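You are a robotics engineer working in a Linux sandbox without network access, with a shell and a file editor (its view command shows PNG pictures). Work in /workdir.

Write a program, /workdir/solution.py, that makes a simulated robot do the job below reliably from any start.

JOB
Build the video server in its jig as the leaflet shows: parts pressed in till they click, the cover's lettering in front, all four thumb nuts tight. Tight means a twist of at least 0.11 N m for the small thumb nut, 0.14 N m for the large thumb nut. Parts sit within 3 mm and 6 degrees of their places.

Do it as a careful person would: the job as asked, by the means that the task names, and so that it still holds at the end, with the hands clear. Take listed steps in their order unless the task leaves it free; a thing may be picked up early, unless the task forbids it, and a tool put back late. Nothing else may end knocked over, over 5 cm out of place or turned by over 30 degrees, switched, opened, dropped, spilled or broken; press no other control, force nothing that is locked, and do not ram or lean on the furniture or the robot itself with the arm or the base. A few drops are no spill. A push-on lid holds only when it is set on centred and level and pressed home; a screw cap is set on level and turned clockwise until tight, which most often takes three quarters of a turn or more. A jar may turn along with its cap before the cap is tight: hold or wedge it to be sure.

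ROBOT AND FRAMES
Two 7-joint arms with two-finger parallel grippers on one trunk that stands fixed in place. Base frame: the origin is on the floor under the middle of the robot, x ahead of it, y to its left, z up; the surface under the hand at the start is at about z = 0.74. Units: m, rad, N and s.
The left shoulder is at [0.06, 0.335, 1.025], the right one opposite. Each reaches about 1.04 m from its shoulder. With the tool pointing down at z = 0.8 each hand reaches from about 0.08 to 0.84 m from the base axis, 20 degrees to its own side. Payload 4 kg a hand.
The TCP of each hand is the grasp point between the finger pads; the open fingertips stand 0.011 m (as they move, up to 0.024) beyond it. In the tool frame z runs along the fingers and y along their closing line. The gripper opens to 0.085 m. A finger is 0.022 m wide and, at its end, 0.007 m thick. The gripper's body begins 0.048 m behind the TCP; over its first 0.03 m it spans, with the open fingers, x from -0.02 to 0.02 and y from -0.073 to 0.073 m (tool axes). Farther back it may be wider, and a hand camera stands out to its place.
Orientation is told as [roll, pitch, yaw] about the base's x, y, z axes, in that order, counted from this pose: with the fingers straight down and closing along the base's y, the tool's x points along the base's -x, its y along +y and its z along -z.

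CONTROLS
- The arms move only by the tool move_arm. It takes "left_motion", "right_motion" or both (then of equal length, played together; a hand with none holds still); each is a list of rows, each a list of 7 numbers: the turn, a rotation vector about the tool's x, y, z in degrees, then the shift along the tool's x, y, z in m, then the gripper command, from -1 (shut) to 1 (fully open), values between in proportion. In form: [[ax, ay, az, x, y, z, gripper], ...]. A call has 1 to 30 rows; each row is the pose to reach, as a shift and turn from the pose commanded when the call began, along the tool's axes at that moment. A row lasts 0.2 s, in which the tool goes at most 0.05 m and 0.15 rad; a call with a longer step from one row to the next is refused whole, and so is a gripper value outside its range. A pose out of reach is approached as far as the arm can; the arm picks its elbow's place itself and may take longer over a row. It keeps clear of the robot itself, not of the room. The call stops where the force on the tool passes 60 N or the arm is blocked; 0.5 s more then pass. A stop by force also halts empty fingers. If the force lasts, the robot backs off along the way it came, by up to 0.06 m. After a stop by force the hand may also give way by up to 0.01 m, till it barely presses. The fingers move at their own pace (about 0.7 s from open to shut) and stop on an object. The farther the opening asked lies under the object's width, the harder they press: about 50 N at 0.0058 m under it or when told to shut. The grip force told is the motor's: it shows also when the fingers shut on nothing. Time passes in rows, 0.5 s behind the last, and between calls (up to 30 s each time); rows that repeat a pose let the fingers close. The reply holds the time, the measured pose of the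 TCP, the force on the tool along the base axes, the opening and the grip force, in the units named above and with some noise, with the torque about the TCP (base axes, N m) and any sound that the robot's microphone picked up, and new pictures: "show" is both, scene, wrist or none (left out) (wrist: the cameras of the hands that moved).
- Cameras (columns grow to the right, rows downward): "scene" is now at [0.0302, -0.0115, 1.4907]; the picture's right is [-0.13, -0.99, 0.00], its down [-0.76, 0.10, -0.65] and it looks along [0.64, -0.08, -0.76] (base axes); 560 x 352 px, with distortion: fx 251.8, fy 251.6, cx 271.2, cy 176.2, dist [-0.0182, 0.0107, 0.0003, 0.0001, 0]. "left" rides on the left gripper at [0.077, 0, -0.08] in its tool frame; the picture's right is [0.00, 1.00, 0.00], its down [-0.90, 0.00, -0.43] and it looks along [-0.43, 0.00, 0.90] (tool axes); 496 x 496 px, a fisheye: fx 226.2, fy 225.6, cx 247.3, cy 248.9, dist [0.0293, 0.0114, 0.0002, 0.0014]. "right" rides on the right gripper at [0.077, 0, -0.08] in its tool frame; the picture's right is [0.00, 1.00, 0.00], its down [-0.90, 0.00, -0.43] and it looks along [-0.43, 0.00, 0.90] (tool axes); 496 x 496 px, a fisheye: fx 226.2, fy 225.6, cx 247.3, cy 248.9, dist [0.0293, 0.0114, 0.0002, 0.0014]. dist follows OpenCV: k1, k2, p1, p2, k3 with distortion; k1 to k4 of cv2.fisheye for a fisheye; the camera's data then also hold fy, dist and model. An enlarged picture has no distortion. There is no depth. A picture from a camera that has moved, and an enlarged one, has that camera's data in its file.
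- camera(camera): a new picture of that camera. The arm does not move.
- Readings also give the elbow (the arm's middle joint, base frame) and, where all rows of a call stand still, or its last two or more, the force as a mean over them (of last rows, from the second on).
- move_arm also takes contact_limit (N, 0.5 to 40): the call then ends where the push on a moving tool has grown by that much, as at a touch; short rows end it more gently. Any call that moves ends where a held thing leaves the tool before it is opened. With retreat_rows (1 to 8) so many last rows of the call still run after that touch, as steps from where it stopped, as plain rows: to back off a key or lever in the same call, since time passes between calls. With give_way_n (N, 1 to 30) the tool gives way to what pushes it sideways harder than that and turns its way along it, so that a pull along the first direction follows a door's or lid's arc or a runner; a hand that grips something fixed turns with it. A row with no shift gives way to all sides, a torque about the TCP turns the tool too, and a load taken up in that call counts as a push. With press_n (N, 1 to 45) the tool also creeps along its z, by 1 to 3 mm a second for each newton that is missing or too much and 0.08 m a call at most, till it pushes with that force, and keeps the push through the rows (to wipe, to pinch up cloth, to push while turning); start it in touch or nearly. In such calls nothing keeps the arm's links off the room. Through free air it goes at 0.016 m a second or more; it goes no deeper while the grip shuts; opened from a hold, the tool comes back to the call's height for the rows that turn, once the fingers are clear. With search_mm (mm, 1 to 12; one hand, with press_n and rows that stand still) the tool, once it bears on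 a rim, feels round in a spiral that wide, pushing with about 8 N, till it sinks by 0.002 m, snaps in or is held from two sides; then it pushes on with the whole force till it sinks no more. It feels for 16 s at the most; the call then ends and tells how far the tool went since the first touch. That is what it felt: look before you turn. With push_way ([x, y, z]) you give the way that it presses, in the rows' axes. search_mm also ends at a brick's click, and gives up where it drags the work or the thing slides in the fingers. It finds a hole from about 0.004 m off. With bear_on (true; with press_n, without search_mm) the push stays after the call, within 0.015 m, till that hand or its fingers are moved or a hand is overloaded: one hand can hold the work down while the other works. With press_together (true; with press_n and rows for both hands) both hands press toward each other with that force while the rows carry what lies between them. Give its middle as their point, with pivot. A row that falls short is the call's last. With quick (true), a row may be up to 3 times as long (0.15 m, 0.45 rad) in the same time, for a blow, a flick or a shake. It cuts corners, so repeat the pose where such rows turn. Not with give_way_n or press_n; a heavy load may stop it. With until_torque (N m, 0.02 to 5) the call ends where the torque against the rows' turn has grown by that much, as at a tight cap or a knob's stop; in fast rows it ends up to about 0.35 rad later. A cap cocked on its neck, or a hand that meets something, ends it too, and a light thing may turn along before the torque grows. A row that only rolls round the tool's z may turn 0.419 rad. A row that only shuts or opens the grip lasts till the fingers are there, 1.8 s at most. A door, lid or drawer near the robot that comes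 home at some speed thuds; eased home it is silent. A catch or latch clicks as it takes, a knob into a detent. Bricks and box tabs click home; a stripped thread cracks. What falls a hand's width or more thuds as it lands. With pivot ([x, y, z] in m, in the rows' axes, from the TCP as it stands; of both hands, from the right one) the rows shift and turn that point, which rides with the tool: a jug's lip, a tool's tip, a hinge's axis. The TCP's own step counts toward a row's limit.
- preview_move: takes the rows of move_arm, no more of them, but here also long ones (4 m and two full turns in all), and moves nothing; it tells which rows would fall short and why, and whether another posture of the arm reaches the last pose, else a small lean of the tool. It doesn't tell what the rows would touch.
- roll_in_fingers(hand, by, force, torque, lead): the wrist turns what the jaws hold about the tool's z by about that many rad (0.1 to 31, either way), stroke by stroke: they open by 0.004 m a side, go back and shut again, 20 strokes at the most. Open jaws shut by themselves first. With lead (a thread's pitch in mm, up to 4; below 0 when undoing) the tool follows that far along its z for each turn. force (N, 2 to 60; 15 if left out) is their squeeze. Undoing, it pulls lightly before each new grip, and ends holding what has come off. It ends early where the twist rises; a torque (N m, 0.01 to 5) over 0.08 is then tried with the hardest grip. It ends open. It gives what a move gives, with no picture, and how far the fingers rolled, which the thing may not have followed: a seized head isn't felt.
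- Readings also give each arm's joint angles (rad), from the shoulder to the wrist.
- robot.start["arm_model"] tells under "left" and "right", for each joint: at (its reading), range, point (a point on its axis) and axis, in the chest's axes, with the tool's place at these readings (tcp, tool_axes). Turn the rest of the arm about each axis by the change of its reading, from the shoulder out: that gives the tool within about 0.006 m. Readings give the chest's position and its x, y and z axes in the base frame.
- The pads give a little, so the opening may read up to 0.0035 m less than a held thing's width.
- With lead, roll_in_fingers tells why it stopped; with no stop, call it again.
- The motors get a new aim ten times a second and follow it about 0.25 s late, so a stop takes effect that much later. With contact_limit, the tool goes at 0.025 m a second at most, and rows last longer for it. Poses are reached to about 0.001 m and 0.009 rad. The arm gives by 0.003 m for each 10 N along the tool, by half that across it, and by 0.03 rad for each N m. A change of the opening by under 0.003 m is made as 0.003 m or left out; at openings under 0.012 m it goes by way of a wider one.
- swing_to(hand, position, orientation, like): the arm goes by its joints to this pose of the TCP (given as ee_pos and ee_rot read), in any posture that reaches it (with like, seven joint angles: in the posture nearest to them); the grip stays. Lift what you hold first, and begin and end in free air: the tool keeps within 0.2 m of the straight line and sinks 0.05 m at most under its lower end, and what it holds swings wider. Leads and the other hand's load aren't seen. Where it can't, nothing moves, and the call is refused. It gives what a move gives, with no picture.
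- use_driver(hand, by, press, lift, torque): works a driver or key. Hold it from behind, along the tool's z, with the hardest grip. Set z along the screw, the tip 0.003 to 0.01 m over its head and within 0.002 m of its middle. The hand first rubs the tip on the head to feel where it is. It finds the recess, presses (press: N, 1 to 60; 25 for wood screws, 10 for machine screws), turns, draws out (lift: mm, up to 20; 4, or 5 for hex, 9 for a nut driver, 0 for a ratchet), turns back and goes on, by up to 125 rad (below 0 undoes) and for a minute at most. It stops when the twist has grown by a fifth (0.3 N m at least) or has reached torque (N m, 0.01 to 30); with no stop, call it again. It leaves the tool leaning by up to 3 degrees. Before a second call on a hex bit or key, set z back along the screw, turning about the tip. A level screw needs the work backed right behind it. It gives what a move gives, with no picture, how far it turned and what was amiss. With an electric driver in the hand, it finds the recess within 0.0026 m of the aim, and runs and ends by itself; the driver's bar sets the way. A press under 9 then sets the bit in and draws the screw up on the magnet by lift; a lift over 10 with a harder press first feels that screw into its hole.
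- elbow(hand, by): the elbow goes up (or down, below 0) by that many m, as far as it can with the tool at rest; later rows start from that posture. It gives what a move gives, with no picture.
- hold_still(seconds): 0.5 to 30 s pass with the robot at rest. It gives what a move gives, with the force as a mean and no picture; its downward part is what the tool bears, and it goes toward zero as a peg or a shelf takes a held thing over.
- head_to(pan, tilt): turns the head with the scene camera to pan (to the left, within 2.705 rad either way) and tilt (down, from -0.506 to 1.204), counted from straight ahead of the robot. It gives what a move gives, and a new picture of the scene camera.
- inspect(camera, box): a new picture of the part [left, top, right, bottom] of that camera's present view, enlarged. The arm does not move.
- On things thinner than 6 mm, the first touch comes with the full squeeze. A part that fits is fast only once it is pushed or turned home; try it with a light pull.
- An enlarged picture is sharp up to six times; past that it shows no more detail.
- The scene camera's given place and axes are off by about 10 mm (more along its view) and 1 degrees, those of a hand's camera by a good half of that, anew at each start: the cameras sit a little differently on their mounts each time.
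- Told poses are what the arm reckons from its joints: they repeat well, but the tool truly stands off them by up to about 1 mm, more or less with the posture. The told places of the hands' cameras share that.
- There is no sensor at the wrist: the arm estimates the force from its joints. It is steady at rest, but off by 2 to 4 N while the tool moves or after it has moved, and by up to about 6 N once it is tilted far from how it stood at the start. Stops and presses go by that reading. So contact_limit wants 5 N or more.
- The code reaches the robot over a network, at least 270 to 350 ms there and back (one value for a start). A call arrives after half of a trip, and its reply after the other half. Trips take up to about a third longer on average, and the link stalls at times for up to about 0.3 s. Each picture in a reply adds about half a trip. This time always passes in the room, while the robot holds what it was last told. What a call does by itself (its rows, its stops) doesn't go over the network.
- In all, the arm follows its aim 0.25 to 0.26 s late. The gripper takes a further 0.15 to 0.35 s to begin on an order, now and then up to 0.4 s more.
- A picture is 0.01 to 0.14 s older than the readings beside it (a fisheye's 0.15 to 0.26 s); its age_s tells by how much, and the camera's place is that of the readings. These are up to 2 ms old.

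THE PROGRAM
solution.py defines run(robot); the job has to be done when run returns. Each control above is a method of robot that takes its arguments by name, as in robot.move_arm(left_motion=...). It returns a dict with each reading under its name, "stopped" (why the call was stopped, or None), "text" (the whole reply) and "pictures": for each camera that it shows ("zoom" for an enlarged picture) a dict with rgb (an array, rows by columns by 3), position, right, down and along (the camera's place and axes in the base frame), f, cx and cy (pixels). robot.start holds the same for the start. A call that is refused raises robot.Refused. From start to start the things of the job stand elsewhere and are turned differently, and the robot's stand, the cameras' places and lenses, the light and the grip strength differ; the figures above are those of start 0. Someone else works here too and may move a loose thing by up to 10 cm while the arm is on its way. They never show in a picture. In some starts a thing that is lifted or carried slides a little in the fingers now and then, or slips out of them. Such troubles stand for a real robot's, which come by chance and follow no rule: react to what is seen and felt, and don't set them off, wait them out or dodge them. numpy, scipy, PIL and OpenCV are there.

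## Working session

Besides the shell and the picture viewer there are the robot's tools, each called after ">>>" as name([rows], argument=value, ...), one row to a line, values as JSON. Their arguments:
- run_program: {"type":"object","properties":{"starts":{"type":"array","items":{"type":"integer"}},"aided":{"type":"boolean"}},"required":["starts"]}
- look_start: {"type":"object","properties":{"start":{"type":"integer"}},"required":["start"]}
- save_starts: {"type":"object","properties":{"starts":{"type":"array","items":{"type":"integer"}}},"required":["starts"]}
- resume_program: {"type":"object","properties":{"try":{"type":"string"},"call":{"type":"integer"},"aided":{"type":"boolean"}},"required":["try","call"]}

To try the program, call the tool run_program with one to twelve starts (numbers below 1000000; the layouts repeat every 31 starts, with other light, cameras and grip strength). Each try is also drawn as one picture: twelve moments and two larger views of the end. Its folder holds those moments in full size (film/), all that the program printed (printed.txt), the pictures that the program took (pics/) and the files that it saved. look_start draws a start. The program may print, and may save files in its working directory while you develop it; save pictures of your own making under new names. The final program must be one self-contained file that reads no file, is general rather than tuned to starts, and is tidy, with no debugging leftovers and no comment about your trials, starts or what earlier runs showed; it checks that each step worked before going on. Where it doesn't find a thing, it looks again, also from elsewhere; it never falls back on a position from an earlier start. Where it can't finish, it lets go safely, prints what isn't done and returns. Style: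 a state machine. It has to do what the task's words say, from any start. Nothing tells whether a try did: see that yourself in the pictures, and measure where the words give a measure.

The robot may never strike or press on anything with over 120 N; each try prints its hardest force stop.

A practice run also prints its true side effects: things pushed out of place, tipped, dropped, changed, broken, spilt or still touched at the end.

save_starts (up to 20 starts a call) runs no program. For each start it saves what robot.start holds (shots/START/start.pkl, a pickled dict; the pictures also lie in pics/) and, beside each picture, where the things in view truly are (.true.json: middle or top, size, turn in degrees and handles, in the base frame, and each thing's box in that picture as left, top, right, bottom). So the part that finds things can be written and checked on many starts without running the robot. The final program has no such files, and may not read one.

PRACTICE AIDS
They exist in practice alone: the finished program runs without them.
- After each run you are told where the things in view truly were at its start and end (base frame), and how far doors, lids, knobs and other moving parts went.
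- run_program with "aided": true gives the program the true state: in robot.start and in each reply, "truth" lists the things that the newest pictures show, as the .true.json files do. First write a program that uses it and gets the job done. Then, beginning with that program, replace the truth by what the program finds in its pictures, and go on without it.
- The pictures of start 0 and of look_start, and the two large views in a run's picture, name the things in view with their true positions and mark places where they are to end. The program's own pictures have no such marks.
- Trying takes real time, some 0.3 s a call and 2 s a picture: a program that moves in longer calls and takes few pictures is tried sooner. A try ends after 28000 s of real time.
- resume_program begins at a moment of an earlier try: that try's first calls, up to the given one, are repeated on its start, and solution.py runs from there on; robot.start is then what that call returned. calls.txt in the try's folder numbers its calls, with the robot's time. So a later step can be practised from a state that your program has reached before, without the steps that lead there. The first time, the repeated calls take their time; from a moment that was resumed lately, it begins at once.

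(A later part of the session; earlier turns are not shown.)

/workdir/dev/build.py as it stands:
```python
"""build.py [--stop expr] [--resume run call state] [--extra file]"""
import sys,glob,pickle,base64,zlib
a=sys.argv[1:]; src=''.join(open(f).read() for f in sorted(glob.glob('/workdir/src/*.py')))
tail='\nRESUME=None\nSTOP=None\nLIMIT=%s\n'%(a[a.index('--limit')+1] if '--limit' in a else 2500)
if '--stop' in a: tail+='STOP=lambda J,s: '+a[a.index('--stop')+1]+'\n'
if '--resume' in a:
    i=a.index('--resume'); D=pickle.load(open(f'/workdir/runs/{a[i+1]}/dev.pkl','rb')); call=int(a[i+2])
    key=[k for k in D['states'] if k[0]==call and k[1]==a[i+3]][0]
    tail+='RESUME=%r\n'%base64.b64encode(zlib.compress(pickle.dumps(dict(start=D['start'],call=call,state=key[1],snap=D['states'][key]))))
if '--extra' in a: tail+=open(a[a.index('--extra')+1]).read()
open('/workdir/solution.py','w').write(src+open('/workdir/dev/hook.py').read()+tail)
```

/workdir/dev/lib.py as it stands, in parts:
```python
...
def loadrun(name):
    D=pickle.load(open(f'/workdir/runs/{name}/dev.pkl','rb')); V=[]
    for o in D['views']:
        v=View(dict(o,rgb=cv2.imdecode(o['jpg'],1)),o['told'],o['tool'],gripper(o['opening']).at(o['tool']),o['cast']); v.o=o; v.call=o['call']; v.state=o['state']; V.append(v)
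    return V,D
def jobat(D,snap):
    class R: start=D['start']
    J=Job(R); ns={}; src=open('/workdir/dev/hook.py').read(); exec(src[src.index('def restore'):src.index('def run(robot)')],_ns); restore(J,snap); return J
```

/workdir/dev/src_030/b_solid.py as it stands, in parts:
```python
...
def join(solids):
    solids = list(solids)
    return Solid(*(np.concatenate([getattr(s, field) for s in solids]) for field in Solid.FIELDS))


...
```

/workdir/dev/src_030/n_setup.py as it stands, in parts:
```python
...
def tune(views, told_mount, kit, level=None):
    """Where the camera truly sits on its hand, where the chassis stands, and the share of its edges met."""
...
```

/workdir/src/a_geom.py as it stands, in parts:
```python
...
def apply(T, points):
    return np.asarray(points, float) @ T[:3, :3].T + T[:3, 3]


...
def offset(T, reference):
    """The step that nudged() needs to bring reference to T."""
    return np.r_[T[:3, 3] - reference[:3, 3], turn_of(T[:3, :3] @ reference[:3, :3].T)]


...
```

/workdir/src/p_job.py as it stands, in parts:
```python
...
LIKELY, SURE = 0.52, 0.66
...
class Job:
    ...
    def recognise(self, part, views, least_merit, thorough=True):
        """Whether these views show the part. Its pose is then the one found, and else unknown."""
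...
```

```bash
cd /workdir; cat src/m_hand.py; cat dev/hook.py; cat dev/lib.py dev/lr dev/bench.py dev/survey.py dev/sub.py
```

```text
# ---------------------------------------------------------------- a hand and its camera

FULL_OPENING = 0.085
SIGHT = np.array([-math.sin(0.27), 0.0, math.cos(0.27)])


class Trouble(Exception):
    """A step did not work out; the state machine decides where to go on."""


class Hand:
    def __init__(self, robot, name):
        self.robot, self.name = robot, name
        self.kinematics = Kinematics(robot.start, name)
        self.reply = robot.start
        self.lens = robot.start['pictures'][name]
        self.bias, self.cast = np.zeros(3), np.ones(3)
        self.told_mount = inverse(self.pose) @ camera_pose(self.lens)
        self.mount, self.aim = self.told_mount, self.pose
        self.asked, self.posture = FULL_OPENING, self.reading('joint angles')
        self.load, self.clicks = None, 0
        side = self.kinematics.side
        self.rest = pose(self.kinematics.shoulder + [0.3, 0.025 * side, 0.005], tool_rotation(1.2 * side))

    def reading(self, name):
        return self.reply[f'{self.name}_{name}']

    @property
    def pose(self):
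        rotation = Rotation.from_euler('xyz', self.reading('ee_rot')).as_matrix()
        return pose(self.reading('ee_pos') + self.bias, rotation @ TOOL_DOWN)

    @property
    def opening(self):
        return self.reading('width')

    @property
    def force(self):
        return np.array(self.reply.get(self.name + '_mean force', self.reading('wrist_force')))

    def body(self):
        """The hand and what it holds, in the tool's frame."""
        return gripper(self.opening) if self.load is None else gripper(self.opening) + self.load

    def send(self, poses, openings=None, **options):
        """One call of move_arm through these poses. Its rows count from the aim, which is kept track of here."""
        home, openings = inverse(self.aim), openings or [self.asked] * len(poses)
        rows = [np.r_[np.degrees(turn_of(home @ T)), (home @ T)[:3, 3], np.clip(2 * opening / FULL_OPENING - 1, -1, 1)]
                for T, opening in zip(poses, openings)]
        self.asked = openings[-1]
        self.call(self.robot.move_arm, **{self.name + '_motion': np.round(rows, 6).tolist()}, **options)
        if not self.reply['stopped'] and 'press_n' not in options and gap(self.pose, poses[-1])[0] < 0.9 * MM:
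            self.aim = nudged(poses[-1], 0.35 * offset(self.pose, poses[-1]))

    def call(self, control, **arguments):
        self.reply = control(**arguments)
        self.aim = self.pose
        self.clicks += any(sound in str(self.reply.get('heard')) for sound in ('snap', 'click'))

    def path(self, goals, step=0.04, swing=0.11):
        """Poses along straight lines through the goals, turning the way that the last joint has room for."""
        poses, start, roll = [], self.aim, self.reading('joint angles')[6]
        for goal in goals:
            (yaw0, lean0), (yaw1, lean1) = yaw_and_lean(start), yaw_and_lean(goal)
            yaw, shift = wrap(yaw1 - yaw0), goal[:3, 3] - start[:3, 3]
            if gap(start, goal)[1] > 0.2:
                wanted = self.kinematics.roll_sense * (roll - self.kinematics.roll(goal))
                yaw += 2 * math.pi * round((wanted - yaw) / (2 * math.pi))
            count = max(1, math.ceil(np.linalg.norm(shift) / step),
                        math.ceil(math.hypot(yaw, np.linalg.norm(lean1 - lean0)) / swing))
            poses += [pose(start[:3, 3] + s * shift, tool_rotation(yaw0 + s * yaw, lean0 + s * (lean1 - lean0)))
                      for s in np.arange(1, count + 1) / count]
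            start, roll = goal, self.kinematics.roll(goal)
        return poses

    def follow(self, path, **options):
        """Returns False if the tool was stopped or fell short."""
        while path:
            count = math.ceil(len(path) / math.ceil(len(path) / 30))
            self.send(path[:count], **options)
            distance, angle = gap(self.pose, path[count - 1])
            if self.reply['stopped'] or distance > 0.005 or angle > 0.025:
                return False
            path = path[count:]
        return True

    def move(self, goal, step=0.04, **options):
        return self.follow(self.path([goal], step), **options)

    def rise(self, height, step=5 * MM):
        return self.move(self.kinematics.within_reach(shifted(self.pose, height * UP)), step)

    def route(self, goal, scene, levels):
        """A path to the goal that keeps clear of the scene, over the first of these levels that will do; or None."""
        start, body = self.aim, self.body()
        ends = [(T, min(0.015, body.at(T).clearance(scene))) for T in (start, goal)]

        def over(T, level, inward):
            hanging = T[2, 3] - body.at(T).corners()[:, 2].min()
            toward = unit((self.kinematics.shoulder - T[:3, 3]) * [1, 1, 0])
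            return shifted(T, inward * toward + UP * max(0.0, level + hanging - T[2, 3]))

        def clear(T):
            needed = min(room + 0.15 * np.linalg.norm((T - end)[:2, 3]) for end, room in ends)
            return body.at(T).clearance(scene, 0.016) > min(0.012, needed - 0.3 * abs(needed) - 0.3 * MM)

        ways = [[over(start, level, inward), over(goal, level, inward), goal]
                for level in levels for inward in (0.0, 0.06, 0.12)]
        if gap(start, goal)[0] < 0.05:
            ways.insert(0, [goal])
        for way in ways:
            path = [self.kinematics.within_reach(T) for T in self.path(way, 0.01, 0.03)]
            if all(clear(T) for T in path):
                return thinned(start, path)
        return None

    def settle(self, goal):
        """A short move, made again while the tool stands off its goal, as it does after a touch."""
        for _ in range(3):
            self.move(goal, 0.01)
            if gap(self.pose, goal)[0] < 0.7 * MM:
                break

    def swing(self, goal, like):
        """Goes to the goal by the joints, in the posture nearest to like."""
        orientation = Rotation.from_matrix(goal[:3, :3] @ TOOL_DOWN).as_euler('xyz')
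        self.call(self.robot.swing_to, hand=self.name, position=(goal[:3, 3] - self.bias).tolist(),
                  orientation=orientation.tolist(), like=list(like))

    def unwind(self):
        """Rises and swings back to rest, into the posture for which the reach is reckoned."""
        self.rise(max(0.0, (self.rest - self.pose)[2, 3]), 0.04)
        self.swing(self.rest, self.posture)

    def push(self, force, rows=5, **options):
        """Presses straight down. The aim leans toward the shoulder, since the arm gives the other way under load."""
        way = unit(0.2 * unit((self.kinematics.shoulder - self.aim[:3, 3]) * [1, 1, 0]) - UP)
        self.send([self.aim] * rows, press_n=force, push_way=(way @ self.aim[:3, :3]).tolist(), **options)

    def ease_off(self):
        """A press leaves the commanded pose deep in the work. This brings it back to where the tool stands."""
        try:
            self.swing(self.pose, self.reading('joint angles'))
        except self.robot.Refused:
            self.push(3, 12)

    def click_in(self, forces):
        """Presses harder and harder till something clicks or slides, then eases off. Returns whether it clicked."""
        clicks, start = self.clicks, self.pose
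        for force in forces:
            self.push(force)
            note('pressed', self, force, offset(self.pose, start))
            if self.clicks > clicks or (start - self.pose)[2, 3] > 7 * MM:
                break
        self.ease_off()
        note('pressed', self, 0, offset(self.pose, start))
        return self.clicks > clicks

    def stroke(self, start, angle, tight, wide):
        """Shuts the fingers at the start, rolls by the angle, opens them and rolls back."""
        rolls = [start @ spin(a) for a in np.linspace(0, angle, math.ceil(abs(angle) / 0.41) + 1)]
        self.send(rolls + rolls[::-1], [tight] * len(rolls) + [wide] * len(rolls))

    def set_opening(self, opening):
        self.send([self.aim], [opening])

    def vantage(self, points, distance, slant, scene, earlier=()):
        """The best pose from which to look at these points, from another side than the earlier views; or None."""
        centre, body = points.mean(0), self.body()
        leans = [np.zeros(3)] + [size * np.array([math.cos(a), math.sin(a), 0])
                                 for size in (0.25, 0.5) for a in np.arange(8) * math.pi / 4]
        turns = [tool_rotation(yaw, lean) for yaw in np.arange(12) * math.pi / 6 for lean in leans]
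        tools = np.array([pose(centre - R @ (self.mount[:3, 3] + distance * SIGHT), R) for R in turns])
        sights, margins = tools[:, :3, :3] @ SIGHT, self.kinematics.margin(tools)
        costs = ((np.arccos(-sights[:, 2]) - slant) / 0.2) ** 2 + (1 - margins) - 3 * tools[:, 2, 2]
        costs += 0.2 * np.abs(self.kinematics.joints(tools)[2][:, 1] - self.reading('joint angles')[6])
        for view in earlier:
            costs += 3 * np.exp(-np.square(sights - unit(centre - view.pose[:3, 3])).sum(1) / 0.3)
        best, least = None, np.inf
        for index in np.argsort(costs):
            if costs[index] < least and margins[index] > 0.1 and body.at(tools[index]).clearance(scene) > 0.02:
                cost = costs[index] + 6 * hidden_share(apply(tools[index], self.mount[:3, 3]), points, scene)
                if cost < least:
                    best, least = tools[index], cost
        return best

    def look(self, points, border=0.1):
        """An enlarged picture of the part of the camera's view in which these points lie."""
        self.call(self.robot.hold_still, seconds=0.5)
        local = apply(inverse(self.pose @ self.mount), points)
        radius = np.hypot(local[:, 0], local[:, 1]) + 1e-9
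        angle = np.minimum(np.arctan2(radius, local[:, 2]), 0.95)
        angle = angle * np.polyval([*self.lens['dist'][::-1], 1.0], angle ** 2)
        pixels = self.lens['f'] * local[:, :2] * (angle / radius)[:, None] + [self.lens['cx'], self.lens['cy']]
        middle = (pixels.min(0) + pixels.max(0)) / 2
        size = self.lens['rgb'].shape[0]
        half = int(np.clip(np.ptp(pixels, axis=0).max() * (0.5 + border), 42, 0.36 * size))
        u, v = np.clip(middle, half + 0.08 * size, 0.92 * size - half).astype(int).tolist()
        data = self.robot.inspect(camera=self.name, box=[u - half, v - half, u + half, v + half])['pictures']['zoom']
        tool = pose(self.pose[:3, 3], (camera_pose(data) @ inverse(self.told_mount))[:3, :3])
        return View(data, tool @ self.mount, tool, gripper(self.opening).at(tool), self.cast)


def thinned(start, path):
    """As few poses of a dense path as make rows of an allowed length and keep its corners."""
    kept, anchor = [], start
    for T, following in zip(path, path[1:]):
        distance, angle = gap(following, anchor)
        aside = np.linalg.norm(np.cross((T - anchor)[:3, 3], unit((following - anchor)[:3, 3])))
        if distance > 0.045 or angle > 0.135 or aside > MM:
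            kept.append(T)
            anchor = T
    return kept + path[-1:]


# ======== development harness
import pickle, traceback, base64, zlib, time as _time
np.set_printoptions(precision=2, suppress=True, linewidth=250)
class Dev:
    job=None; log=None; calls=0; truth={}; views=[]; states={}; t=0
KINDS={k.name:k for k in PLAINEST_FIRST}
def L(*a):
    Dev.log.write(f'[{Dev.calls} {Dev.t:.0f}s] '+' '.join(str(x) for x in a)+'\n'); Dev.log.flush()
def mmdeg(o): return np.r_[o[:3]*1000,np.degrees(o[3:])]
def terr(part,T):
    c=apply(T,part.kind.middle); ts=[t for t in Dev.truth.get(part.kind.name,[])]
    if not ts: return ''
    t=min(ts,key=lambda t:np.linalg.norm(c-t['centre']))
    return f"err {(c-t['centre'])*1000} tilt {np.degrees(np.arccos(np.clip(T[2,2],-1,1))):.0f}/{t['tilt']}"
def note(what,*a):
    J=Dev.job
    if what=='recognise':
        part,found=a; L('#',what,part.kind.name,' '.join(f'{m:.2f}/{s:.2f}' for m,s,_ in found[:3]),terr(part,found[0][2]) if found else '')
    elif what=='plan':
        part,m=a
        L('# plan',part.kind.name,*((m.hand.name,'tool',m.tool[:3,3]*1000,'z',m.tool[:3,2],'y',m.tool[:3,1],'w',round(m.width*1000,1),'aside' if m.target.aside else '',(inverse(J.kit)@m.target.pose)[:3,3]*1000,'tilts',[round(float(np.degrees(np.arccos(-(T@m.tool)[2,2].clip(-1,1))))) for T in (part.pose,m.target.pose)]) if m else ('NONE',)))
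    elif what in('pregrasp','check'):
        part,share,T,v=a; L('#',what,part.kind.name,round(share,2),mmdeg(offset(T,part.pose)),terr(part,T))
    elif what=='in hand':
        part,share,T,exp=a; o=offset(T,exp); R=J.hand.pose[:3,:3]; L('# in hand',part.kind.name,round(share,2),mmdeg(np.r_[o[:3]@R,o[3:]@R]),terr(part,T))
    elif what=='server':
        L('# server',round(a[0],2),mmdeg(offset(a[1],J.kit)))
    elif what=='pressed':
        h=a[0]; L('# pressed',a[1],mmdeg(a[2]),'F',h.force,'w',h.opening)
    elif what in('down','searched','rolled'):
        L('#',what,a[0].kind.name,mmdeg(a[1]),'F',J.hand.force,'w',J.hand.opening)
    elif what=='turned':
        if PEEK and Dev.calls%3==0: J.robot.camera(camera=J.hand.name)
        t=min(Dev.truth.get(J.part.kind.name,[dict(centre=np.zeros(3),yaw=0)]),key=lambda t:np.linalg.norm(t['centre']-J.part.centre()))
        if PEEK or np.abs(a[0]).max()>1.2: L('# turned',*a,t['centre'],t['yaw'])
    else:
        L('#',what,*[x.kind.name if isinstance(x,Part) else (np.r_[x[:3,3]*1000,np.degrees(turn_of(x))] if isinstance(x,np.ndarray) and x.shape==(4,4) else round(x,4) if isinstance(x,float) else x) for x in a])
class Spy:
    def __init__(self,robot): self._r=robot; self.start=robot.start; self.Refused=robot.Refused
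    def __getattr__(self,name):
        f=getattr(self._r,name)
        def call(**k):
            r=f(**k); Dev.calls+=1; Dev.t=r.get('time_s',Dev.t)
            if Dev.t>LIMIT: raise SystemError('time limit')
            if r.get('truth'):
                by={}
                for t in r['truth']: by.setdefault(t['name'],[]).append(t)
                Dev.truth.update(by)
            opts={a:(np.round(b,2).tolist() if isinstance(b,list) else b) for a,b in k.items() if not a.endswith('_motion') and a not in('box','camera')}
            extra={a:b for a,b in r.items() if a not in self.start and a not in('pictures','truth') and not any(w in a for w in ('mean force','joints allow','times; it','taken','stopped in row','head'))}
            if r.get('stopped') or extra or name=='roll_in_fingers': L('   ',name,opts,(r.get('stopped') or '').replace('the force on the tool changed by as much as was asked','CONTACT').split('; the commanded')[0],extra or '')
            return r
        return call
_look=Hand.look
def look(self,points,border=0.1):
    v=_look(self,points,border); J=Dev.job
    Dev.views.append(dict(call=Dev.calls,state=Dev.state,hand=self.name,jpg=cv2.imencode('.png',v.rgb)[1],f=v.f,cx=v.centre[0],cy=v.centre[1],tool=v.tool,told=v.told,opening=self.opening,cast=self.cast,snap=snapshot(J),truth=dict(Dev.truth)))
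    return v
Hand.look=look
_follow=Hand.follow
def follow(self,path,**k):
    ok=_follow(self,path,**k)
    if not ok and not self.reply['stopped']: L('    short',self.name,mmdeg(offset(self.pose,path[-1])),self.reading('joint angles'),'margin',round(float(self.kinematics.margin(np.array(path)).min()),2))
    return ok
Hand.follow=follow
def snapshot(J):
    m=J.move
    return dict(job={k:v for k,v in J.__dict__.items() if k not in('robot','hands','hand','parts','grasps','part','move','trouble')},hand=J.hands.index(J.hand),part=J.parts.index(J.part) if J.part else None,
        parts=[{k:v for k,v in p.__dict__.items() if k in('pose','seated','fast','worked','setbacks','last_place','vain_presses','drops','failures_')} for p in J.parts],
        hands=[{k:v for k,v in h.__dict__.items() if k in('bias','cast','told_mount','mount','asked','posture')} for h in J.hands],loaded=[h.load is not None for h in J.hands],
        move=m and dict({k:v for k,v in m.__dict__.items() if k not in('hand','target')},hand=J.hands.index(m.hand),target=dict(m.target.__dict__)))
def restore(J,s):
    J.__dict__.update(s['job']); J.part=None if s['part'] is None else J.parts[s['part']]; J.hand=J.hands[s.get('hand',1)]
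    for p,d in zip(J.parts,s['parts']): p.__dict__.update(d)
    if s['move']:
        J.move=Move.__new__(Move); J.move.__dict__.update(s['move']); J.move.hand=J.hands[s['move']['hand']]; J.move.target=Target(None,0); J.move.target.__dict__.update(s['move']['target'])
    for h,d,l in zip(J.hands,s['hands'],s['loaded']): h.__dict__.update(d); h.load=J.part.kind.solid.at(J.move.in_hand) if l and 'hand' in s else None
def run(robot):
    Dev.log=open('log.txt','w'); spy=Spy(robot); t0=_time.process_time(); first=robot.start
    if RESUME:
        R=pickle.loads(zlib.decompress(base64.b64decode(RESUME))); spy.start=R['start']; Dev.calls=R['call']
    else: R=None
    for t in first.get('truth',[]): Dev.truth.setdefault(t['name'],[]).append(t)
    base={k:v for k,v in spy.start.items() if k not in('pictures','truth')}
    base['pictures']={k:dict(v,rgb=np.zeros((v['rgb'].shape[0],1),np.uint8)) for k,v in spy.start['pictures'].items()}
    J=Dev.job=Job(spy); state=J.set_up
    if R:
        restore(J,R['snap']); state=getattr(J,R['state']); r=robot.hold_still(seconds=0.5); Dev.calls+=1
        for h in J.hands: h.reply=r; h.aim=h.pose
    try:
        while state:
            Dev.state=state.__name__; Dev.states[Dev.calls,Dev.state]=pickle.loads(pickle.dumps(snapshot(J)))
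            if STOP and STOP(J,Dev.state): break
            L('==',Dev.state,J.part.kind.name if J.part else '')
            try: state=state()
            except (Trouble,robot.Refused) as t:
                L('!! TROUBLE',t); state=J.after(t,state)
    except Exception:
        L(traceback.format_exc()); print(traceback.format_exc()[-600:])
    print('seated',sum(p.seated for p in J.parts),'calls',Dev.calls,'pics',len(Dev.views),'cpu',round(_time.process_time()-t0))
    pickle.dump(dict(views=Dev.views,states=Dev.states,start=base),open('dev.pkl','wb'))
_send=Hand.send
def send(self,poses,*a,**k):
    _send(self,poses,*a,**k); o=mmdeg(offset(self.pose,poses[-1]))
    if TRACE or (np.linalg.norm(o[:3])>2.2 and not self.reply['stopped'] and 'press_n' not in k): L('    off',self.name,len(poses),o,'F',self.force,'w',self.opening,self.reading('grasp_force'))
Hand.send=send
TRACE=False; PEEK=False
import pickle,glob,sys,os,time
_ns=globals()
for _f in sorted(glob.glob('/workdir/src/*.py')): exec(compile(open(_f).read(),_f,'exec'),_ns)
np.set_printoptions(precision=4,suppress=True,linewidth=200)
def load(path):
    out=[]
    for o in pickle.load(open(path,'rb')):
        v=View(o,o['tool']@o['mount'],o['tool'],gripper(o['opening']).at(o['tool'])); v.o=o; v.name=o['name']; v.side=o['hand']; v.opening=o['opening']; v.mount=o['mount']; out.append(v)
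    return out
def tile(ims,cols,path,size=None):
    ims=[cv2.resize(i,(size,size*i.shape[0]//i.shape[1]),interpolation=cv2.INTER_AREA if size<i.shape[1] else cv2.INTER_CUBIC) if size else i for i in ims]
    h=max(i.shape[0] for i in ims); w=max(i.shape[1] for i in ims); rows=(len(ims)+cols-1)//cols
    M=np.zeros((rows*h,cols*w,3),np.uint8)
    for k,i in enumerate(ims): M[k//cols*h:k//cols*h+i.shape[0],k%cols*w:k%cols*w+i.shape[1]]=i
    cv2.imwrite(path,M[...,::-1])
def ortho(v,T,ax,off,x0,x1,y0,y1,res=0.00033,grid=0.01,gam=0.7):
    xs=np.arange(x0,x1,res); ys=np.arange(y0,y1,res); X,Y=np.meshgrid(xs,ys)
    P=np.zeros(X.shape+(3,)); P[...,ax[0]]=X; P[...,ax[1]]=Y; P[...,3-ax[0]-ax[1]]=off
    uv=v.project(apply(T,P)).astype(np.float32)
    im=cv2.remap(v.rgb,uv[...,0],uv[...,1],cv2.INTER_CUBIC)
    im=(255*(im/255.)**gam).astype(np.uint8)
    for x in np.arange(np.ceil(x0/grid)*grid,x1-res,grid):
        u=int(round((x-x0)/res)); im[::6,u]=(255,0,0); cv2.putText(im,f'{x*1000:.0f}',(u+2,12),0,0.35,(255,0,0),1)
    for y in np.arange(np.ceil(y0/grid)*grid,y1-res,grid):
        u=int(round((y-y0)/res)); im[u,::6]=(255,0,0); cv2.putText(im,f'{y*1000:.0f}',(2,u-2),0,0.35,(255,0,0),1)
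    return im
def overlay(v,items,others=None,k=1.5,gam=0.7,spacing=5):
    im=cv2.resize((255*(v.rgb/255.)**gam).astype(np.uint8),None,fx=k,fy=k,interpolation=cv2.INTER_CUBIC)
    for j,(s,T) in enumerate(items):
        oth=[b.at(U) for i,(b,U) in enumerate(items) if i!=j]+([others] if others is not None else [])
        o=Outline(v,s,T,join(oth) if oth else None,spacing)
        for p in o.pixels:
            q=np.round(((p+0.5)*k-0.5)*16).astype(int); cv2.circle(im,(int(q[0]),int(q[1])),12,(255,0,0) if j%2==0 else (255,0,255),-1,cv2.LINE_AA,4)
    return im
def geofit(views,build,par,T0,free,cal=None,reach=0.003,others=None,sig=1.0,pose_spread=(.01,.01,.01,.05,.05,.1),jit=0.0003,calfree=False,verbose=True):
    """fit geometry parameters (dict, mm), the pose and per-view jitter"""
    par=dict(par); n=len(views); names=list(free)
    D=np.eye(4) if cal is None else cal
    sp=np.r_[pose_spread,[0.01]*6 if calfree else [1e-7]*6,[jit]*(3*n)]
    def mk(i): 
        v=views[i]
        return lambda x:(shifted(v.tool@v.mount@nudged(D,x[6:12]),x[12+3*i:15+3*i]),nudged(T0,x[:6]))
    pl=[mk(i) for i in range(n)]
    x,sc=adjust([(v,build(**par),others,p) for v,p in zip(views,pl)],sp,reach)
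    p0=dict(par)
    seen=lambda p,x:(lambda c,T:inverse(c)@T)(*p(x))
    for width in [1.2,0.8,0.8,0.6,0.5,0.4,0.4] if names else []:
        S=build(**par); dS=[build(**{**par,k:par[k]+0.01}) for k in names]
        O=[]
        for v,p in zip(views,pl):
            v.pose,T=p(x); scale=v.f/np.linalg.norm(T[:3,3]-v.pose[:3,3])
            o=Outline(v,S,T,others,4); o.search(seen(p,x),max(4,1.3*width*MM*scale)); 
            loc=np.einsum('ni,nij->nj',o.points-S.centre[o.owners],S.axes[o.owners])/S.half[o.owners]
            o.dp=np.stack([(d.centre[o.owners]+np.einsum('nij,nj->ni',d.axes[o.owners],loc*d.half[o.owners])-o.points)/0.01 for d in dS],2)
            O.append((o,p,max(0.9,0.5*width*MM*scale)))
        for it in range(4):
            g=np.array([par[k]-p0[k] for k in names])
            A=np.diag(1/np.r_[sp,[sig]*len(names)]**2); b=-A@np.r_[x,g]
            for o,p,spread in O:
                now=seen(p,x); ap,tr,_=o.misfit(now,spread)
                ch=np.stack([offset(seen(p,x+st),now) for st in np.eye(len(x))*1e-6],1)/1e-6
                sl=o.slopes(now); J=np.c_[sl@ch,np.einsum('ni,nik->nk',sl[:,:3]@now[:3,:3],o.dp)]
                A+=J.T@(J*tr[:,None]); b+=J.T@(tr*ap)
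            d=np.linalg.solve(A,b); x=x+d[:len(x)]
            for k,e in zip(names,d[len(x):]): par[k]+=e
            for o,p,_ in O: o.points=o.points+o.dp@d[len(x):]
        sc=np.concatenate([o.misfit(seen(p,x),1.3*s)[2] for o,p,s in O]).mean()
    for v,p in zip(views,pl): v.pose=p(x)[0]
    T=nudged(T0,x[:6])
    if verbose:
        print('score',round(sc,3),'pos',T[:3,3],'rot',np.degrees(turn_of(T)),'jit',np.round(np.abs(x[12:]).max()*1000,2))
        print({k:round(float(par[k]),2) for k in names})
    return par,T,nudged(D,x[6:12]),x
def load10(s):
    cal=pickle.load(open('/workdir/dev/cal10.pkl','rb')); V=load(f'/workdir/runs/010_start{s}/survey.pkl')
    for v in V: v.pose=v.told=v.tool@cal[s,v.side][0]
    C=cal[s,'right'][1]
    for h in ('left','right'):
        cast=np.median([colour_cast(v,paints_seen(v,(FIXTURES+CHASSIS.solid).at(C)+v.hand),'mat') for v in V if v.side==h and v.name=='cal'],0)
        for v in V:
            if v.side==h: v.cast=cast
    return V,C
def note(*a): pass
def loadrun(name):
    D=pickle.load(open(f'/workdir/runs/{name}/dev.pkl','rb')); V=[]
    for o in D['views']:
        v=View(dict(o,rgb=cv2.imdecode(o['jpg'],1)),o['told'],o['tool'],gripper(o['opening']).at(o['tool']),o['cast']); v.o=o; v.call=o['call']; v.state=o['state']; V.append(v)
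    return V,D
def jobat(D,snap):
    class R: start=D['start']
    J=Job(R); ns={}; src=open('/workdir/dev/hook.py').read(); exec(src[src.index('def restore'):src.index('def run(robot)')],_ns); restore(J,snap); return J
#!/bin/bash
# lr run fromcall tocall [grep]
awk -v a=$2 -v b=$3 '/^\[/{c=substr($1,2)+0; if(c>=a&&c<=b)print}' /workdir/runs/$1/log.txt | grep -v '# cost\|== \|# find' | grep -E "${4:-.}" | cut -c1-${W:-190} | head -${N:-40}
exec(open('/workdir/dev/lib.py').read())
import multiprocessing as mp
cv2.setNumThreads(1)
C=pickle.load(open('/workdir/dev/bench.pkl','rb'))
def setup(c):
    J=jobat(c,c['views'][0]['snap'])
    V=[View(dict(o,rgb=cv2.imdecode(o['jpg'],1)),o['told'],o['tool'],gripper(o['opening']).at(o['tool']),o['cast']) for o in c['views']]
    t=c['truth']; vis=t is not None and all(v.holds(v.project(np.array(t['centre'])),0.3*J.part.kind.radius*v.f/0.3) for v in V)
    some=t is not None and any(v.holds(v.project(np.array(t['centre'])),-J.part.kind.radius*v.f/0.3) for v in V)
    return J,V,vis,some
def right(c,kind,T):
    t=c['truth']
    if t is None: return False
    tilt=np.degrees(np.arccos(np.clip(T[2,2],-1,1)))
    return np.linalg.norm(apply(T,kind.middle)-t['centre'])<0.0035 and abs(tilt-t['tilt'])<10
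def one(i):
    c=C[i]; J,V,vis,some=setup(c); p=J.part; known=J.scene(p); t0=time.process_time()
    F=DETECT(J,V,known,c)
    return i,vis,some,[(f,right(c,p.kind,f[2])) for f in F],time.process_time()-t0
def DETECT(J,V,known,c): return detect([Evidence(v,known+v.hand) for v in V],J.part.kind,known,None)
def main(idx,out):
    with mp.Pool(2) as P: R=P.map(one,idx,1)
    pickle.dump(R,open(out,'wb')); report(R)
def report(R):
    ok=n=0; fp=[]
    for i,vis,some,F,dt in R:
        c=C[i]; name=leaflet()[c['part']].kind.name
        good=[f for f,r in F if r]; bad=[f for f,r in F if not r]
        s=lambda l:f'{l[0][0]:.2f}/{l[0][1]:.2f}' if l else '-'
        if vis:
            n+=1; ok+=bool(F and F[0][1])
            if not(F and F[0][1] and F[0][0][0]>0.65): print(i,c['run'],c['call'],c['state'],name,'tilt',c['truth']['tilt'],'true',s(good),'false',s(bad),np.round((apply(bad[0][2],leaflet()[c['part']].kind.middle)-c['truth']['centre'])*1000) if bad else '')
        elif not some and bad: fp.append((round(bad[0][0],2),i))
    print('visible',n,'best right',ok,'false',[(float(a),b) for a,b in sorted(fp)[::-1][:12]],len(fp),'cpu',np.mean([r[4] for r in R]).round(1),np.max([r[4] for r in R]).round(1))
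if __name__=='__main__': main(range(len(C)),'/workdir/dev/b0.pkl')
exec(open('/workdir/dev/lib.py').read())
import multiprocessing as mp, json
cv2.setNumThreads(1)
LAST=[None]
def note(w,*a):
    if w=='recognise': LAST[0]=a[1]
def one(name):
    if name[:3]=='010':
        s=int(name.split('start')[1]); V,K=load10(s); views=[v for v in V if v.name!='cal']
        D=pickle.load(open('/workdir/runs/029_start2/dev.pkl','rb')); J=jobat(D,[s for k,s in D['states'].items() if k[1]=='survey'][0]); J.kit=K
        truth={}
        for f in glob.glob(f'/workdir/shots/{s}/**/*.true.json',recursive=True):
            o=json.load(open(f)); o=o if isinstance(o,list) else o['things']
            for t in o: truth.setdefault(t['name'],[]).append(dict(centre=t.get('centre') or t.get('middle')))
    else:
        V,D=loadrun(name); key=[k for k in D['states'] if k[1]=='survey'][0]; J=jobat(D,D['states'][key]); views=[v for v in V if v.state=='survey'][:8]
        truth={}
        for v in views:
            for k,l in v.o['truth'].items(): truth.setdefault(k,[]).extend(l)
    out=[]; t0=time.process_time()
    for kind in PLAINEST_FIRST:
        for p in J.parts:
            if p.kind is kind:
                J.recognise(p,views,LIKELY,False); F=LAST[0]
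                e=lambda T:min([np.linalg.norm(apply(T,kind.middle)-t['centre'])*1000 for t in truth.get(kind.name,[])]+[999])
                out.append(f"{kind.name.split()[-1][:3]} {F[0][0]:.2f}"+(f"(ERR{e(F[0][2]):.0f})" if e(F[0][2])>3.5 else '') if F else kind.name+' NONE')
    return name+' '+' '.join(out)+f' cpu {time.process_time()-t0:.0f}'
with mp.Pool(2) as P:
    for r in P.imap(one,sys.argv[1:]): print(r,flush=True)
def _path(f):
    return '/workdir/'+(f if '/' in f else f'src/{f}.py')
def sub(f,a,b,n=1):
    f=_path(f); s=open(f).read(); assert a in s,(f,a); open(f,'w').write(s.replace(a,b) if n==0 else s.replace(a,b,n))
def between(f,a,b,new):
    """replace from the start of a up to (not including) b; b=None: to the end"""
    f=_path(f); s=open(f).read(); i=s.index(a); j=len(s) if b is None else s.index(b,i+1); open(f,'w').write(s[:i]+new+s[j:])
```

```bash
cd /workdir; export OMP_NUM_THREADS=1 OPENBLAS_NUM_THREADS=1
cat > dev/t.py <<'EOF'
exec(open('/workdir/dev/lib.py').read())
import multiprocessing as mp
cv2.setNumThreads(1)
LOG=[]
def note(w,*a): LOG.append((w,a))
def one(name):
    V,D=loadrun(name); out=[]
    # tuning
    for hn in ('right','left'):
        views=[v for v in V if v.state=='tune_cameras' and v.o['hand']==hn][:6]
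        J=jobat(D,views[0].o['snap']); J2=jobat(D,[s for k,s in D['states'].items() if k[1]=='survey'][0])
        h=[h for h in J2.hands if h.name==hn][0]
        for v in views: v.cast=h.cast
        t0=time.process_time()
        m,k,s=tune(views,h.told_mount,J.kit)
        out.append(f"{name} {hn} share {s:.2f} mount {np.round(offset(m,h.mount)*[1000,1000,1000,57,57,57],2)} kit {np.round(offset(k,J2.kit)*[1000,1000,1000,57,57,57],2)} cpu {time.process_time()-t0:.0f}")
    L=[v for v in V if v.state=='locate']
    for a,b in zip(L[::2],L[1::2]):
        J=jobat(D,a.o['snap']); p=J.part
        if b.call-a.call>8 or p.pose is None: continue
        t0=time.process_time(); J.recognise(p,[a,b],SURE); F=LOG[-1][1][1]
        ts=b.o['truth'].get(p.kind.name,[])
        e=min([np.linalg.norm(apply(F[0][2],p.kind.middle)-t['centre'])*1000 for t in ts]+[999]) if F else -1
        out.append(f"  {a.call} {p.kind.name} "+' '.join(f'{m:.2f}/{s:.2f}' for m,s,_ in F[:2])+f" err {e:.1f} cpu {time.process_time()-t0:.0f}")
    return '\n'.join(out)
with mp.Pool(2) as P:
    for r in P.imap(one,sys.argv[1:]): print(r,flush=True)
EOF
time python dev/t.py 028_start8 023_start0 2>&1 | head -60
```

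```text
028_start8 right share 0.84 mount [-0.01  0.   -0.48 -0.   -0.   -0.01] kit [-0.05 -0.03  0.48  0.   -0.    0.01] cpu 4
028_start8 left share 0.82 mount [-0.01  0.04 -0.71  0.   -0.    0.05] kit [-0.57 -0.27  0.52 -0.05  0.06 -0.13] cpu 3
  74 main board 1.27/0.79 1.27/0.79 err 1.8 cpu 3
  96 small thumb nut 1.04/0.83 1.04/0.83 err 1.3 cpu 1
  142 small thumb nut 1.07/0.89 1.07/0.90 err 1.4 cpu 1
  199 power block 1.16/0.81 1.15/0.81 err 1.7 cpu 2
  223 network card 1.11/0.75 1.11/0.76 err 1.0 cpu 1
  243 network card 1.20/0.79 1.20/0.79 err 1.4 cpu 1
  264 network card 1.21/0.80 1.21/0.80 err 0.5 cpu 1
  286 network card 0.99/0.82 0.98/0.83 err 1.4 cpu 1
  313 memory module 0.90/0.72 0.90/0.72 err 1.5 cpu 2
  344 heat sink 1.25/0.75 1.25/0.75 err 2.0 cpu 5
  364 heat sink 1.24/0.79 1.24/0.79 err 0.8 cpu 4
  388 cooling fan 1.09/0.74 1.05/0.74 err 1.2 cpu 2
  414 disk cage 1.13/0.75 1.13/0.74 err 1.0 cpu 2
  439 small disk 1.04/0.84 1.01/0.84 err 1.4 cpu 4
  464 small disk 1.08/0.87 1.08/0.87 err 0.9 cpu 3
  491 server cover 1.06/0.71 1.06/0.71 err 1.8 cpu 2
  515 large thumb nut 1.00/0.79 0.99/0.78 err 1.4 cpu 1
  565 large thumb nut 1.10/0.83 1.09/0.83 err 1.0 cpu 1
023_start0 right share 0.80 mount [ 0.03  0.02  1.02  0.01 -0.    0.05] kit [ 0.09  0.05 -1.03  0.    0.   -0.05] cpu 4
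023_start0 left share 0.83 mount [ 0.    0.08 -0.28  0.01 -0.    0.05] kit [-1.05 -0.16 -0.49 -0.04  0.04 -0.03] cpu 4
  53 main board 1.29/0.81 1.28/0.81 err 1.7 cpu 3
  72 small thumb nut 1.05/0.88 1.05/0.87 err 1.6 cpu 1
  110 small thumb nut 1.09/0.89 1.09/0.89 err 2.2 cpu 1
  162 power block 1.09/0.81 1.05/0.80 err 1.2 cpu 2
  185 network card 1.14/0.78 1.13/0.70 err 1.7 cpu 2
  201 network card 1.02/0.77 1.02/0.77 err 1.8 cpu 1
  225 memory module 0.93/0.68 0.93/0.68 err 1.6 cpu 6
  240 memory module 0.87/0.69 0.87/0.69 err 1.3 cpu 3
  263 heat sink 1.26/0.85 0.81/0.66 err 1.6 cpu 4
  293 cooling fan 1.16/0.87 1.15/0.87 err 1.3 cpu 1
  317 disk cage 1.05/0.67 1.05/0.67 err 1.5 cpu 9
  348 small disk 1.02/0.81 1.02/0.81 err 1.2 cpu 4
  370 small disk 1.09/0.88 1.09/0.88 err 1.3 cpu 4
  391 server cover 1.09/0.73 1.07/0.73 err 1.8 cpu 2
  410 large thumb nut 1.00/0.76 1.00/0.75 err 2.1 cpu 1
  449 large thumb nut 1.07/0.82 1.07/0.82 err 2.7 cpu 1
real	0m53.377s
user	1m36.587s
sys	0m0.852s
```

```bash
cd /workdir; python dev/build.py --limit 3200; cp -r src dev/src_031; python -c "import ast;ast.parse(open('solution.py').read())"
```

```text
(no output)
```

>>> run_program(starts=[1,19,4,10], aided=true)

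```text
start 1: the program ran to its end; ended at 1667 s after 635 calls; force stops 0; side effects: none; picture: runs/031_start1/film.png
truly, at the start (base frame, m): main board middle [0.73, -0.04, 0.766], turned -90.0 degrees; server cover middle [0.74, 0.165, 0.804], turned -90.0 degrees; small thumb nut middle [0.58, 0.08, 0.753], turned -90.0 degrees; small thumb nut middle [0.58, 0.13, 0.753], turned -90.0 degrees; heat sink middle [0.749, -0.166, 0.76], turned 157.0 degrees; memory module middle [0.635, 0.11, 0.763], turned -90.0 degrees; network card middle [0.693, 0.315, 0.749], turned 90.0 degrees; power block middle [0.584, 0.293, 0.758], turned 108.0 degrees; cooling fan middle [0.807, -0.438, 0.753], turned 86.0 degrees; disk cage middle [0.73, -0.25, 0.763], turned -90.0 degrees; small disk middle [0.735, -0.33, 0.783], turned -90.0 degrees; small disk middle [0.735, -0.39, 0.783], turned -90.0 degrees; large thumb nut middle [0.6, -0.225, 0.754], turned -90.0 degrees; large thumb nut middle [0.6, -0.275, 0.754], turned -90.0 degrees; server chassis middle [0.58, -0.07, 0.797], turned -90.0 degrees; server kit board middle [0.655, -0.07, 0.749], turned -90.0 degrees
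truly, at the end (base frame, m): main board middle [0.579, -0.036, 0.766], turned -90.0 degrees; server cover middle [0.58, -0.071, 0.808], turned -90.0 degrees; small thumb nut middle [0.548, 0.0, 0.765], turned 7.0 degrees; small thumb nut middle [0.612, -0.076, 0.765], turned -96.0 degrees; heat sink middle [0.575, -0.036, 0.774], turned 90.0 degrees; memory module middle [0.537, -0.05, 0.775], turned -90.0 degrees; network card middle [0.571, -0.079, 0.78], turned 90.0 degrees; power block middle [0.587, 0.005, 0.773], turned -90.0 degrees; disk cage middle [0.58, -0.132, 0.767], turned 90.0 degrees; small disk middle [0.58, -0.147, 0.791], turned 90.0 degrees; small disk middle [0.58, -0.117, 0.791], turned -90.0 degrees; large thumb nut middle [0.58, -0.17, 0.843], turned -34.0 degrees; large thumb nut middle [0.58, 0.03, 0.843], turned -126.0 degrees
Trouble: the hand did not get through: stopped in row 3 (left hand): the held thing left the tool; the commanded pose is now the measured one
The server is built.
seated 14 calls 635 pics 112 cpu 169

start 19: the program ran to its end; ended at 1579 s after 595 calls; force stops 0; side effects: none; picture: runs/031_start19/film.png
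truly, at the start (base frame, m): main board middle [0.73, -0.04, 0.766], turned -90.0 degrees; server cover middle [0.74, 0.165, 0.804], turned -90.0 degrees; small thumb nut middle [0.58, 0.08, 0.753], turned -90.0 degrees; small thumb nut middle [0.58, 0.13, 0.753], turned -90.0 degrees; heat sink middle [0.78, -0.139, 0.76], turned -103.0 degrees; memory module middle [0.635, 0.11, 0.763], turned -90.0 degrees; network card middle [0.587, 0.285, 0.753], turned 76.0 degrees; power block middle [0.627, 0.25, 0.761], turned -90.0 degrees; cooling fan middle [0.568, -0.351, 0.753], turned -31.0 degrees; disk cage middle [0.73, -0.25, 0.763], turned -90.0 degrees; small disk middle [0.735, -0.33, 0.783], turned -90.0 degrees; small disk middle [0.735, -0.39, 0.783], turned -90.0 degrees; large thumb nut middle [0.617, -0.226, 0.754], turned -152.0 degrees; large thumb nut middle [0.6, -0.275, 0.754], turned -90.0 degrees; server chassis middle [0.58, -0.07, 0.797], turned -90.0 degrees; server kit board middle [0.655, -0.07, 0.749], turned -90.0 degrees
truly, at the end (base frame, m): main board middle [0.579, -0.036, 0.766], turned -90.0 degrees; server cover middle [0.579, -0.071, 0.808], turned -90.0 degrees; small thumb nut middle [0.612, -0.076, 0.765], turned -157.0 degrees; small thumb nut middle [0.548, 0.0, 0.765], turned -45.0 degrees; memory module middle [0.537, -0.05, 0.775], turned -90.0 degrees; network card middle [0.57, -0.079, 0.78], turned 90.0 degrees; power block middle [0.587, 0.005, 0.773], turned -90.0 degrees; cooling fan middle [0.575, -0.036, 0.787], turned -90.0 degrees; disk cage middle [0.58, -0.132, 0.767], turned -90.0 degrees; small disk middle [0.58, -0.147, 0.791], turned 90.0 degrees; small disk middle [0.58, -0.117, 0.791], turned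 90.0 degrees; large thumb nut middle [0.58, 0.03, 0.843], turned -110.0 degrees; large thumb nut middle [0.58, -0.17, 0.843], turned -132.0 degrees
Trouble: the hand did not get through: stopped in row 5 (right hand): the held thing left the tool; the commanded pose is now the measured one
The server is built.
seated 14 calls 595 pics 108 cpu 163

start 4: the program ran to its end; ended at 1600 s after 609 calls; force stops 0; side effects: none; picture: runs/031_start4/film.png
truly, at the start (base frame, m): main board middle [0.73, -0.09, 0.766], turned -90.0 degrees; server cover middle [0.74, 0.115, 0.804], turned -90.0 degrees; small thumb nut middle [0.597, 0.027, 0.753], turned -109.0 degrees; small thumb nut middle [0.58, 0.08, 0.753], turned -90.0 degrees; heat sink middle [0.699, -0.211, 0.76], turned 119.0 degrees; memory module middle [0.635, 0.06, 0.763], turned -90.0 degrees; network card middle [0.582, 0.124, 0.753], turned -146.0 degrees; power block middle [0.573, 0.229, 0.758], turned 56.0 degrees; cooling fan middle [0.63, -0.427, 0.753], turned -153.0 degrees; disk cage middle [0.73, -0.3, 0.763], turned -90.0 degrees; small disk middle [0.735, -0.38, 0.783], turned -90.0 degrees; small disk middle [0.735, -0.44, 0.783], turned -90.0 degrees; large thumb nut middle [0.6, -0.275, 0.754], turned -90.0 degrees; large thumb nut middle [0.6, -0.325, 0.754], turned -90.0 degrees; server chassis middle [0.58, -0.12, 0.797], turned -90.0 degrees; server kit board middle [0.655, -0.12, 0.749], turned -90.0 degrees
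truly, at the end (base frame, m): main board middle [0.579, -0.085, 0.766], turned -90.0 degrees; server cover middle [0.58, -0.12, 0.808], turned -90.0 degrees; small thumb nut middle [0.548, -0.049, 0.765], turned -124.0 degrees; small thumb nut middle [0.612, -0.125, 0.765], turned -8.0 degrees; heat sink middle [0.575, -0.085, 0.774], turned 90.0 degrees; memory module middle [0.537, -0.099, 0.775], turned -90.0 degrees; network card middle [0.571, -0.128, 0.78], turned 89.0 degrees; power block middle [0.587, -0.044, 0.773], turned 90.0 degrees; cooling fan middle [0.575, -0.085, 0.787], turned -90.0 degrees; disk cage middle [0.58, -0.181, 0.767], turned -90.0 degrees; small disk middle [0.58, -0.196, 0.791], turned 90.0 degrees; small disk middle [0.58, -0.166, 0.791], turned -90.0 degrees; large thumb nut middle [0.58, -0.219, 0.843], turned 39.0 degrees; large thumb nut middle [0.58, -0.019, 0.843], turned -39.0 degrees; server chassis middle [0.58, -0.119, 0.797], turned -90.0 degrees; teal t-shirt middle [0.671, 0.564, 0.786], its own corners (two of the hem, then the upper outer ends) [[0.714, 0.663, 0.742], [0.695, 0.63, 0.741], [0.631, 0.661, 0.771], [0.645, 0.66, 0.744]], the middle of its top edge [0.649, 0.505, 0.819], 12% lying open
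Trouble: the hand did not get through: stopped in row 7 (left hand): the held thing left the tool; the commanded pose is now the measured one
The server is built.
seated 14 calls 609 pics 112 cpu 169

start 10: the program ran to its end; ended at 1692 s after 612 calls; force stops 0; side effects: none; picture: runs/031_start10/film.png
truly, at the start (base frame, m): main board middle [0.751, -0.028, 0.766], turned 99.0 degrees; server cover middle [0.74, 0.165, 0.804], turned -90.0 degrees; small thumb nut middle [0.562, 0.08, 0.753], turned -148.0 degrees; small thumb nut middle [0.58, 0.13, 0.753], turned -90.0 degrees; heat sink middle [0.715, -0.16, 0.76], turned -90.0 degrees; memory module middle [0.635, 0.11, 0.763], turned -90.0 degrees; network card middle [0.581, 0.229, 0.753], turned 39.0 degrees; power block middle [0.627, 0.25, 0.761], turned -90.0 degrees; cooling fan middle [0.813, -0.448, 0.751], turned 106.0 degrees; disk cage middle [0.73, -0.25, 0.763], turned -90.0 degrees; small disk middle [0.735, -0.33, 0.783], turned -90.0 degrees; small disk middle [0.735, -0.39, 0.783], turned -90.0 degrees; large thumb nut middle [0.6, -0.225, 0.754], turned -90.0 degrees; large thumb nut middle [0.587, -0.264, 0.754], turned -152.0 degrees; server chassis middle [0.58, -0.07, 0.797], turned -90.0 degrees; server kit board middle [0.655, -0.07, 0.749], turned -90.0 degrees
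truly, at the end (base frame, m): main board middle [0.579, -0.036, 0.766], turned -90.0 degrees; server cover middle [0.579, -0.071, 0.808], turned -90.0 degrees; small thumb nut middle [0.612, -0.076, 0.765], turned 96.0 degrees; small thumb nut middle [0.548, 0.0, 0.765], turned -1.0 degrees; heat sink middle [0.575, -0.036, 0.774], turned -90.0 degrees; memory module middle [0.537, -0.05, 0.775], turned -90.0 degrees; network card middle [0.57, -0.079, 0.78], turned 90.0 degrees; power block middle [0.587, 0.005, 0.773], turned -90.0 degrees; disk cage middle [0.579, -0.132, 0.767], turned 90.0 degrees; small disk middle [0.579, -0.147, 0.791], turned 90.0 degrees; small disk middle [0.58, -0.117, 0.791], turned 90.0 degrees; large thumb nut middle [0.58, 0.03, 0.843], turned -107.0 degrees; large thumb nut middle [0.579, -0.17, 0.843], turned -177.0 degrees
Trouble: the hand did not get through: stopped in row 13 (right hand): the held thing left the tool; the commanded pose is now the measured one
The server is built.
seated 14 calls 612 pics 109 cpu 160
```

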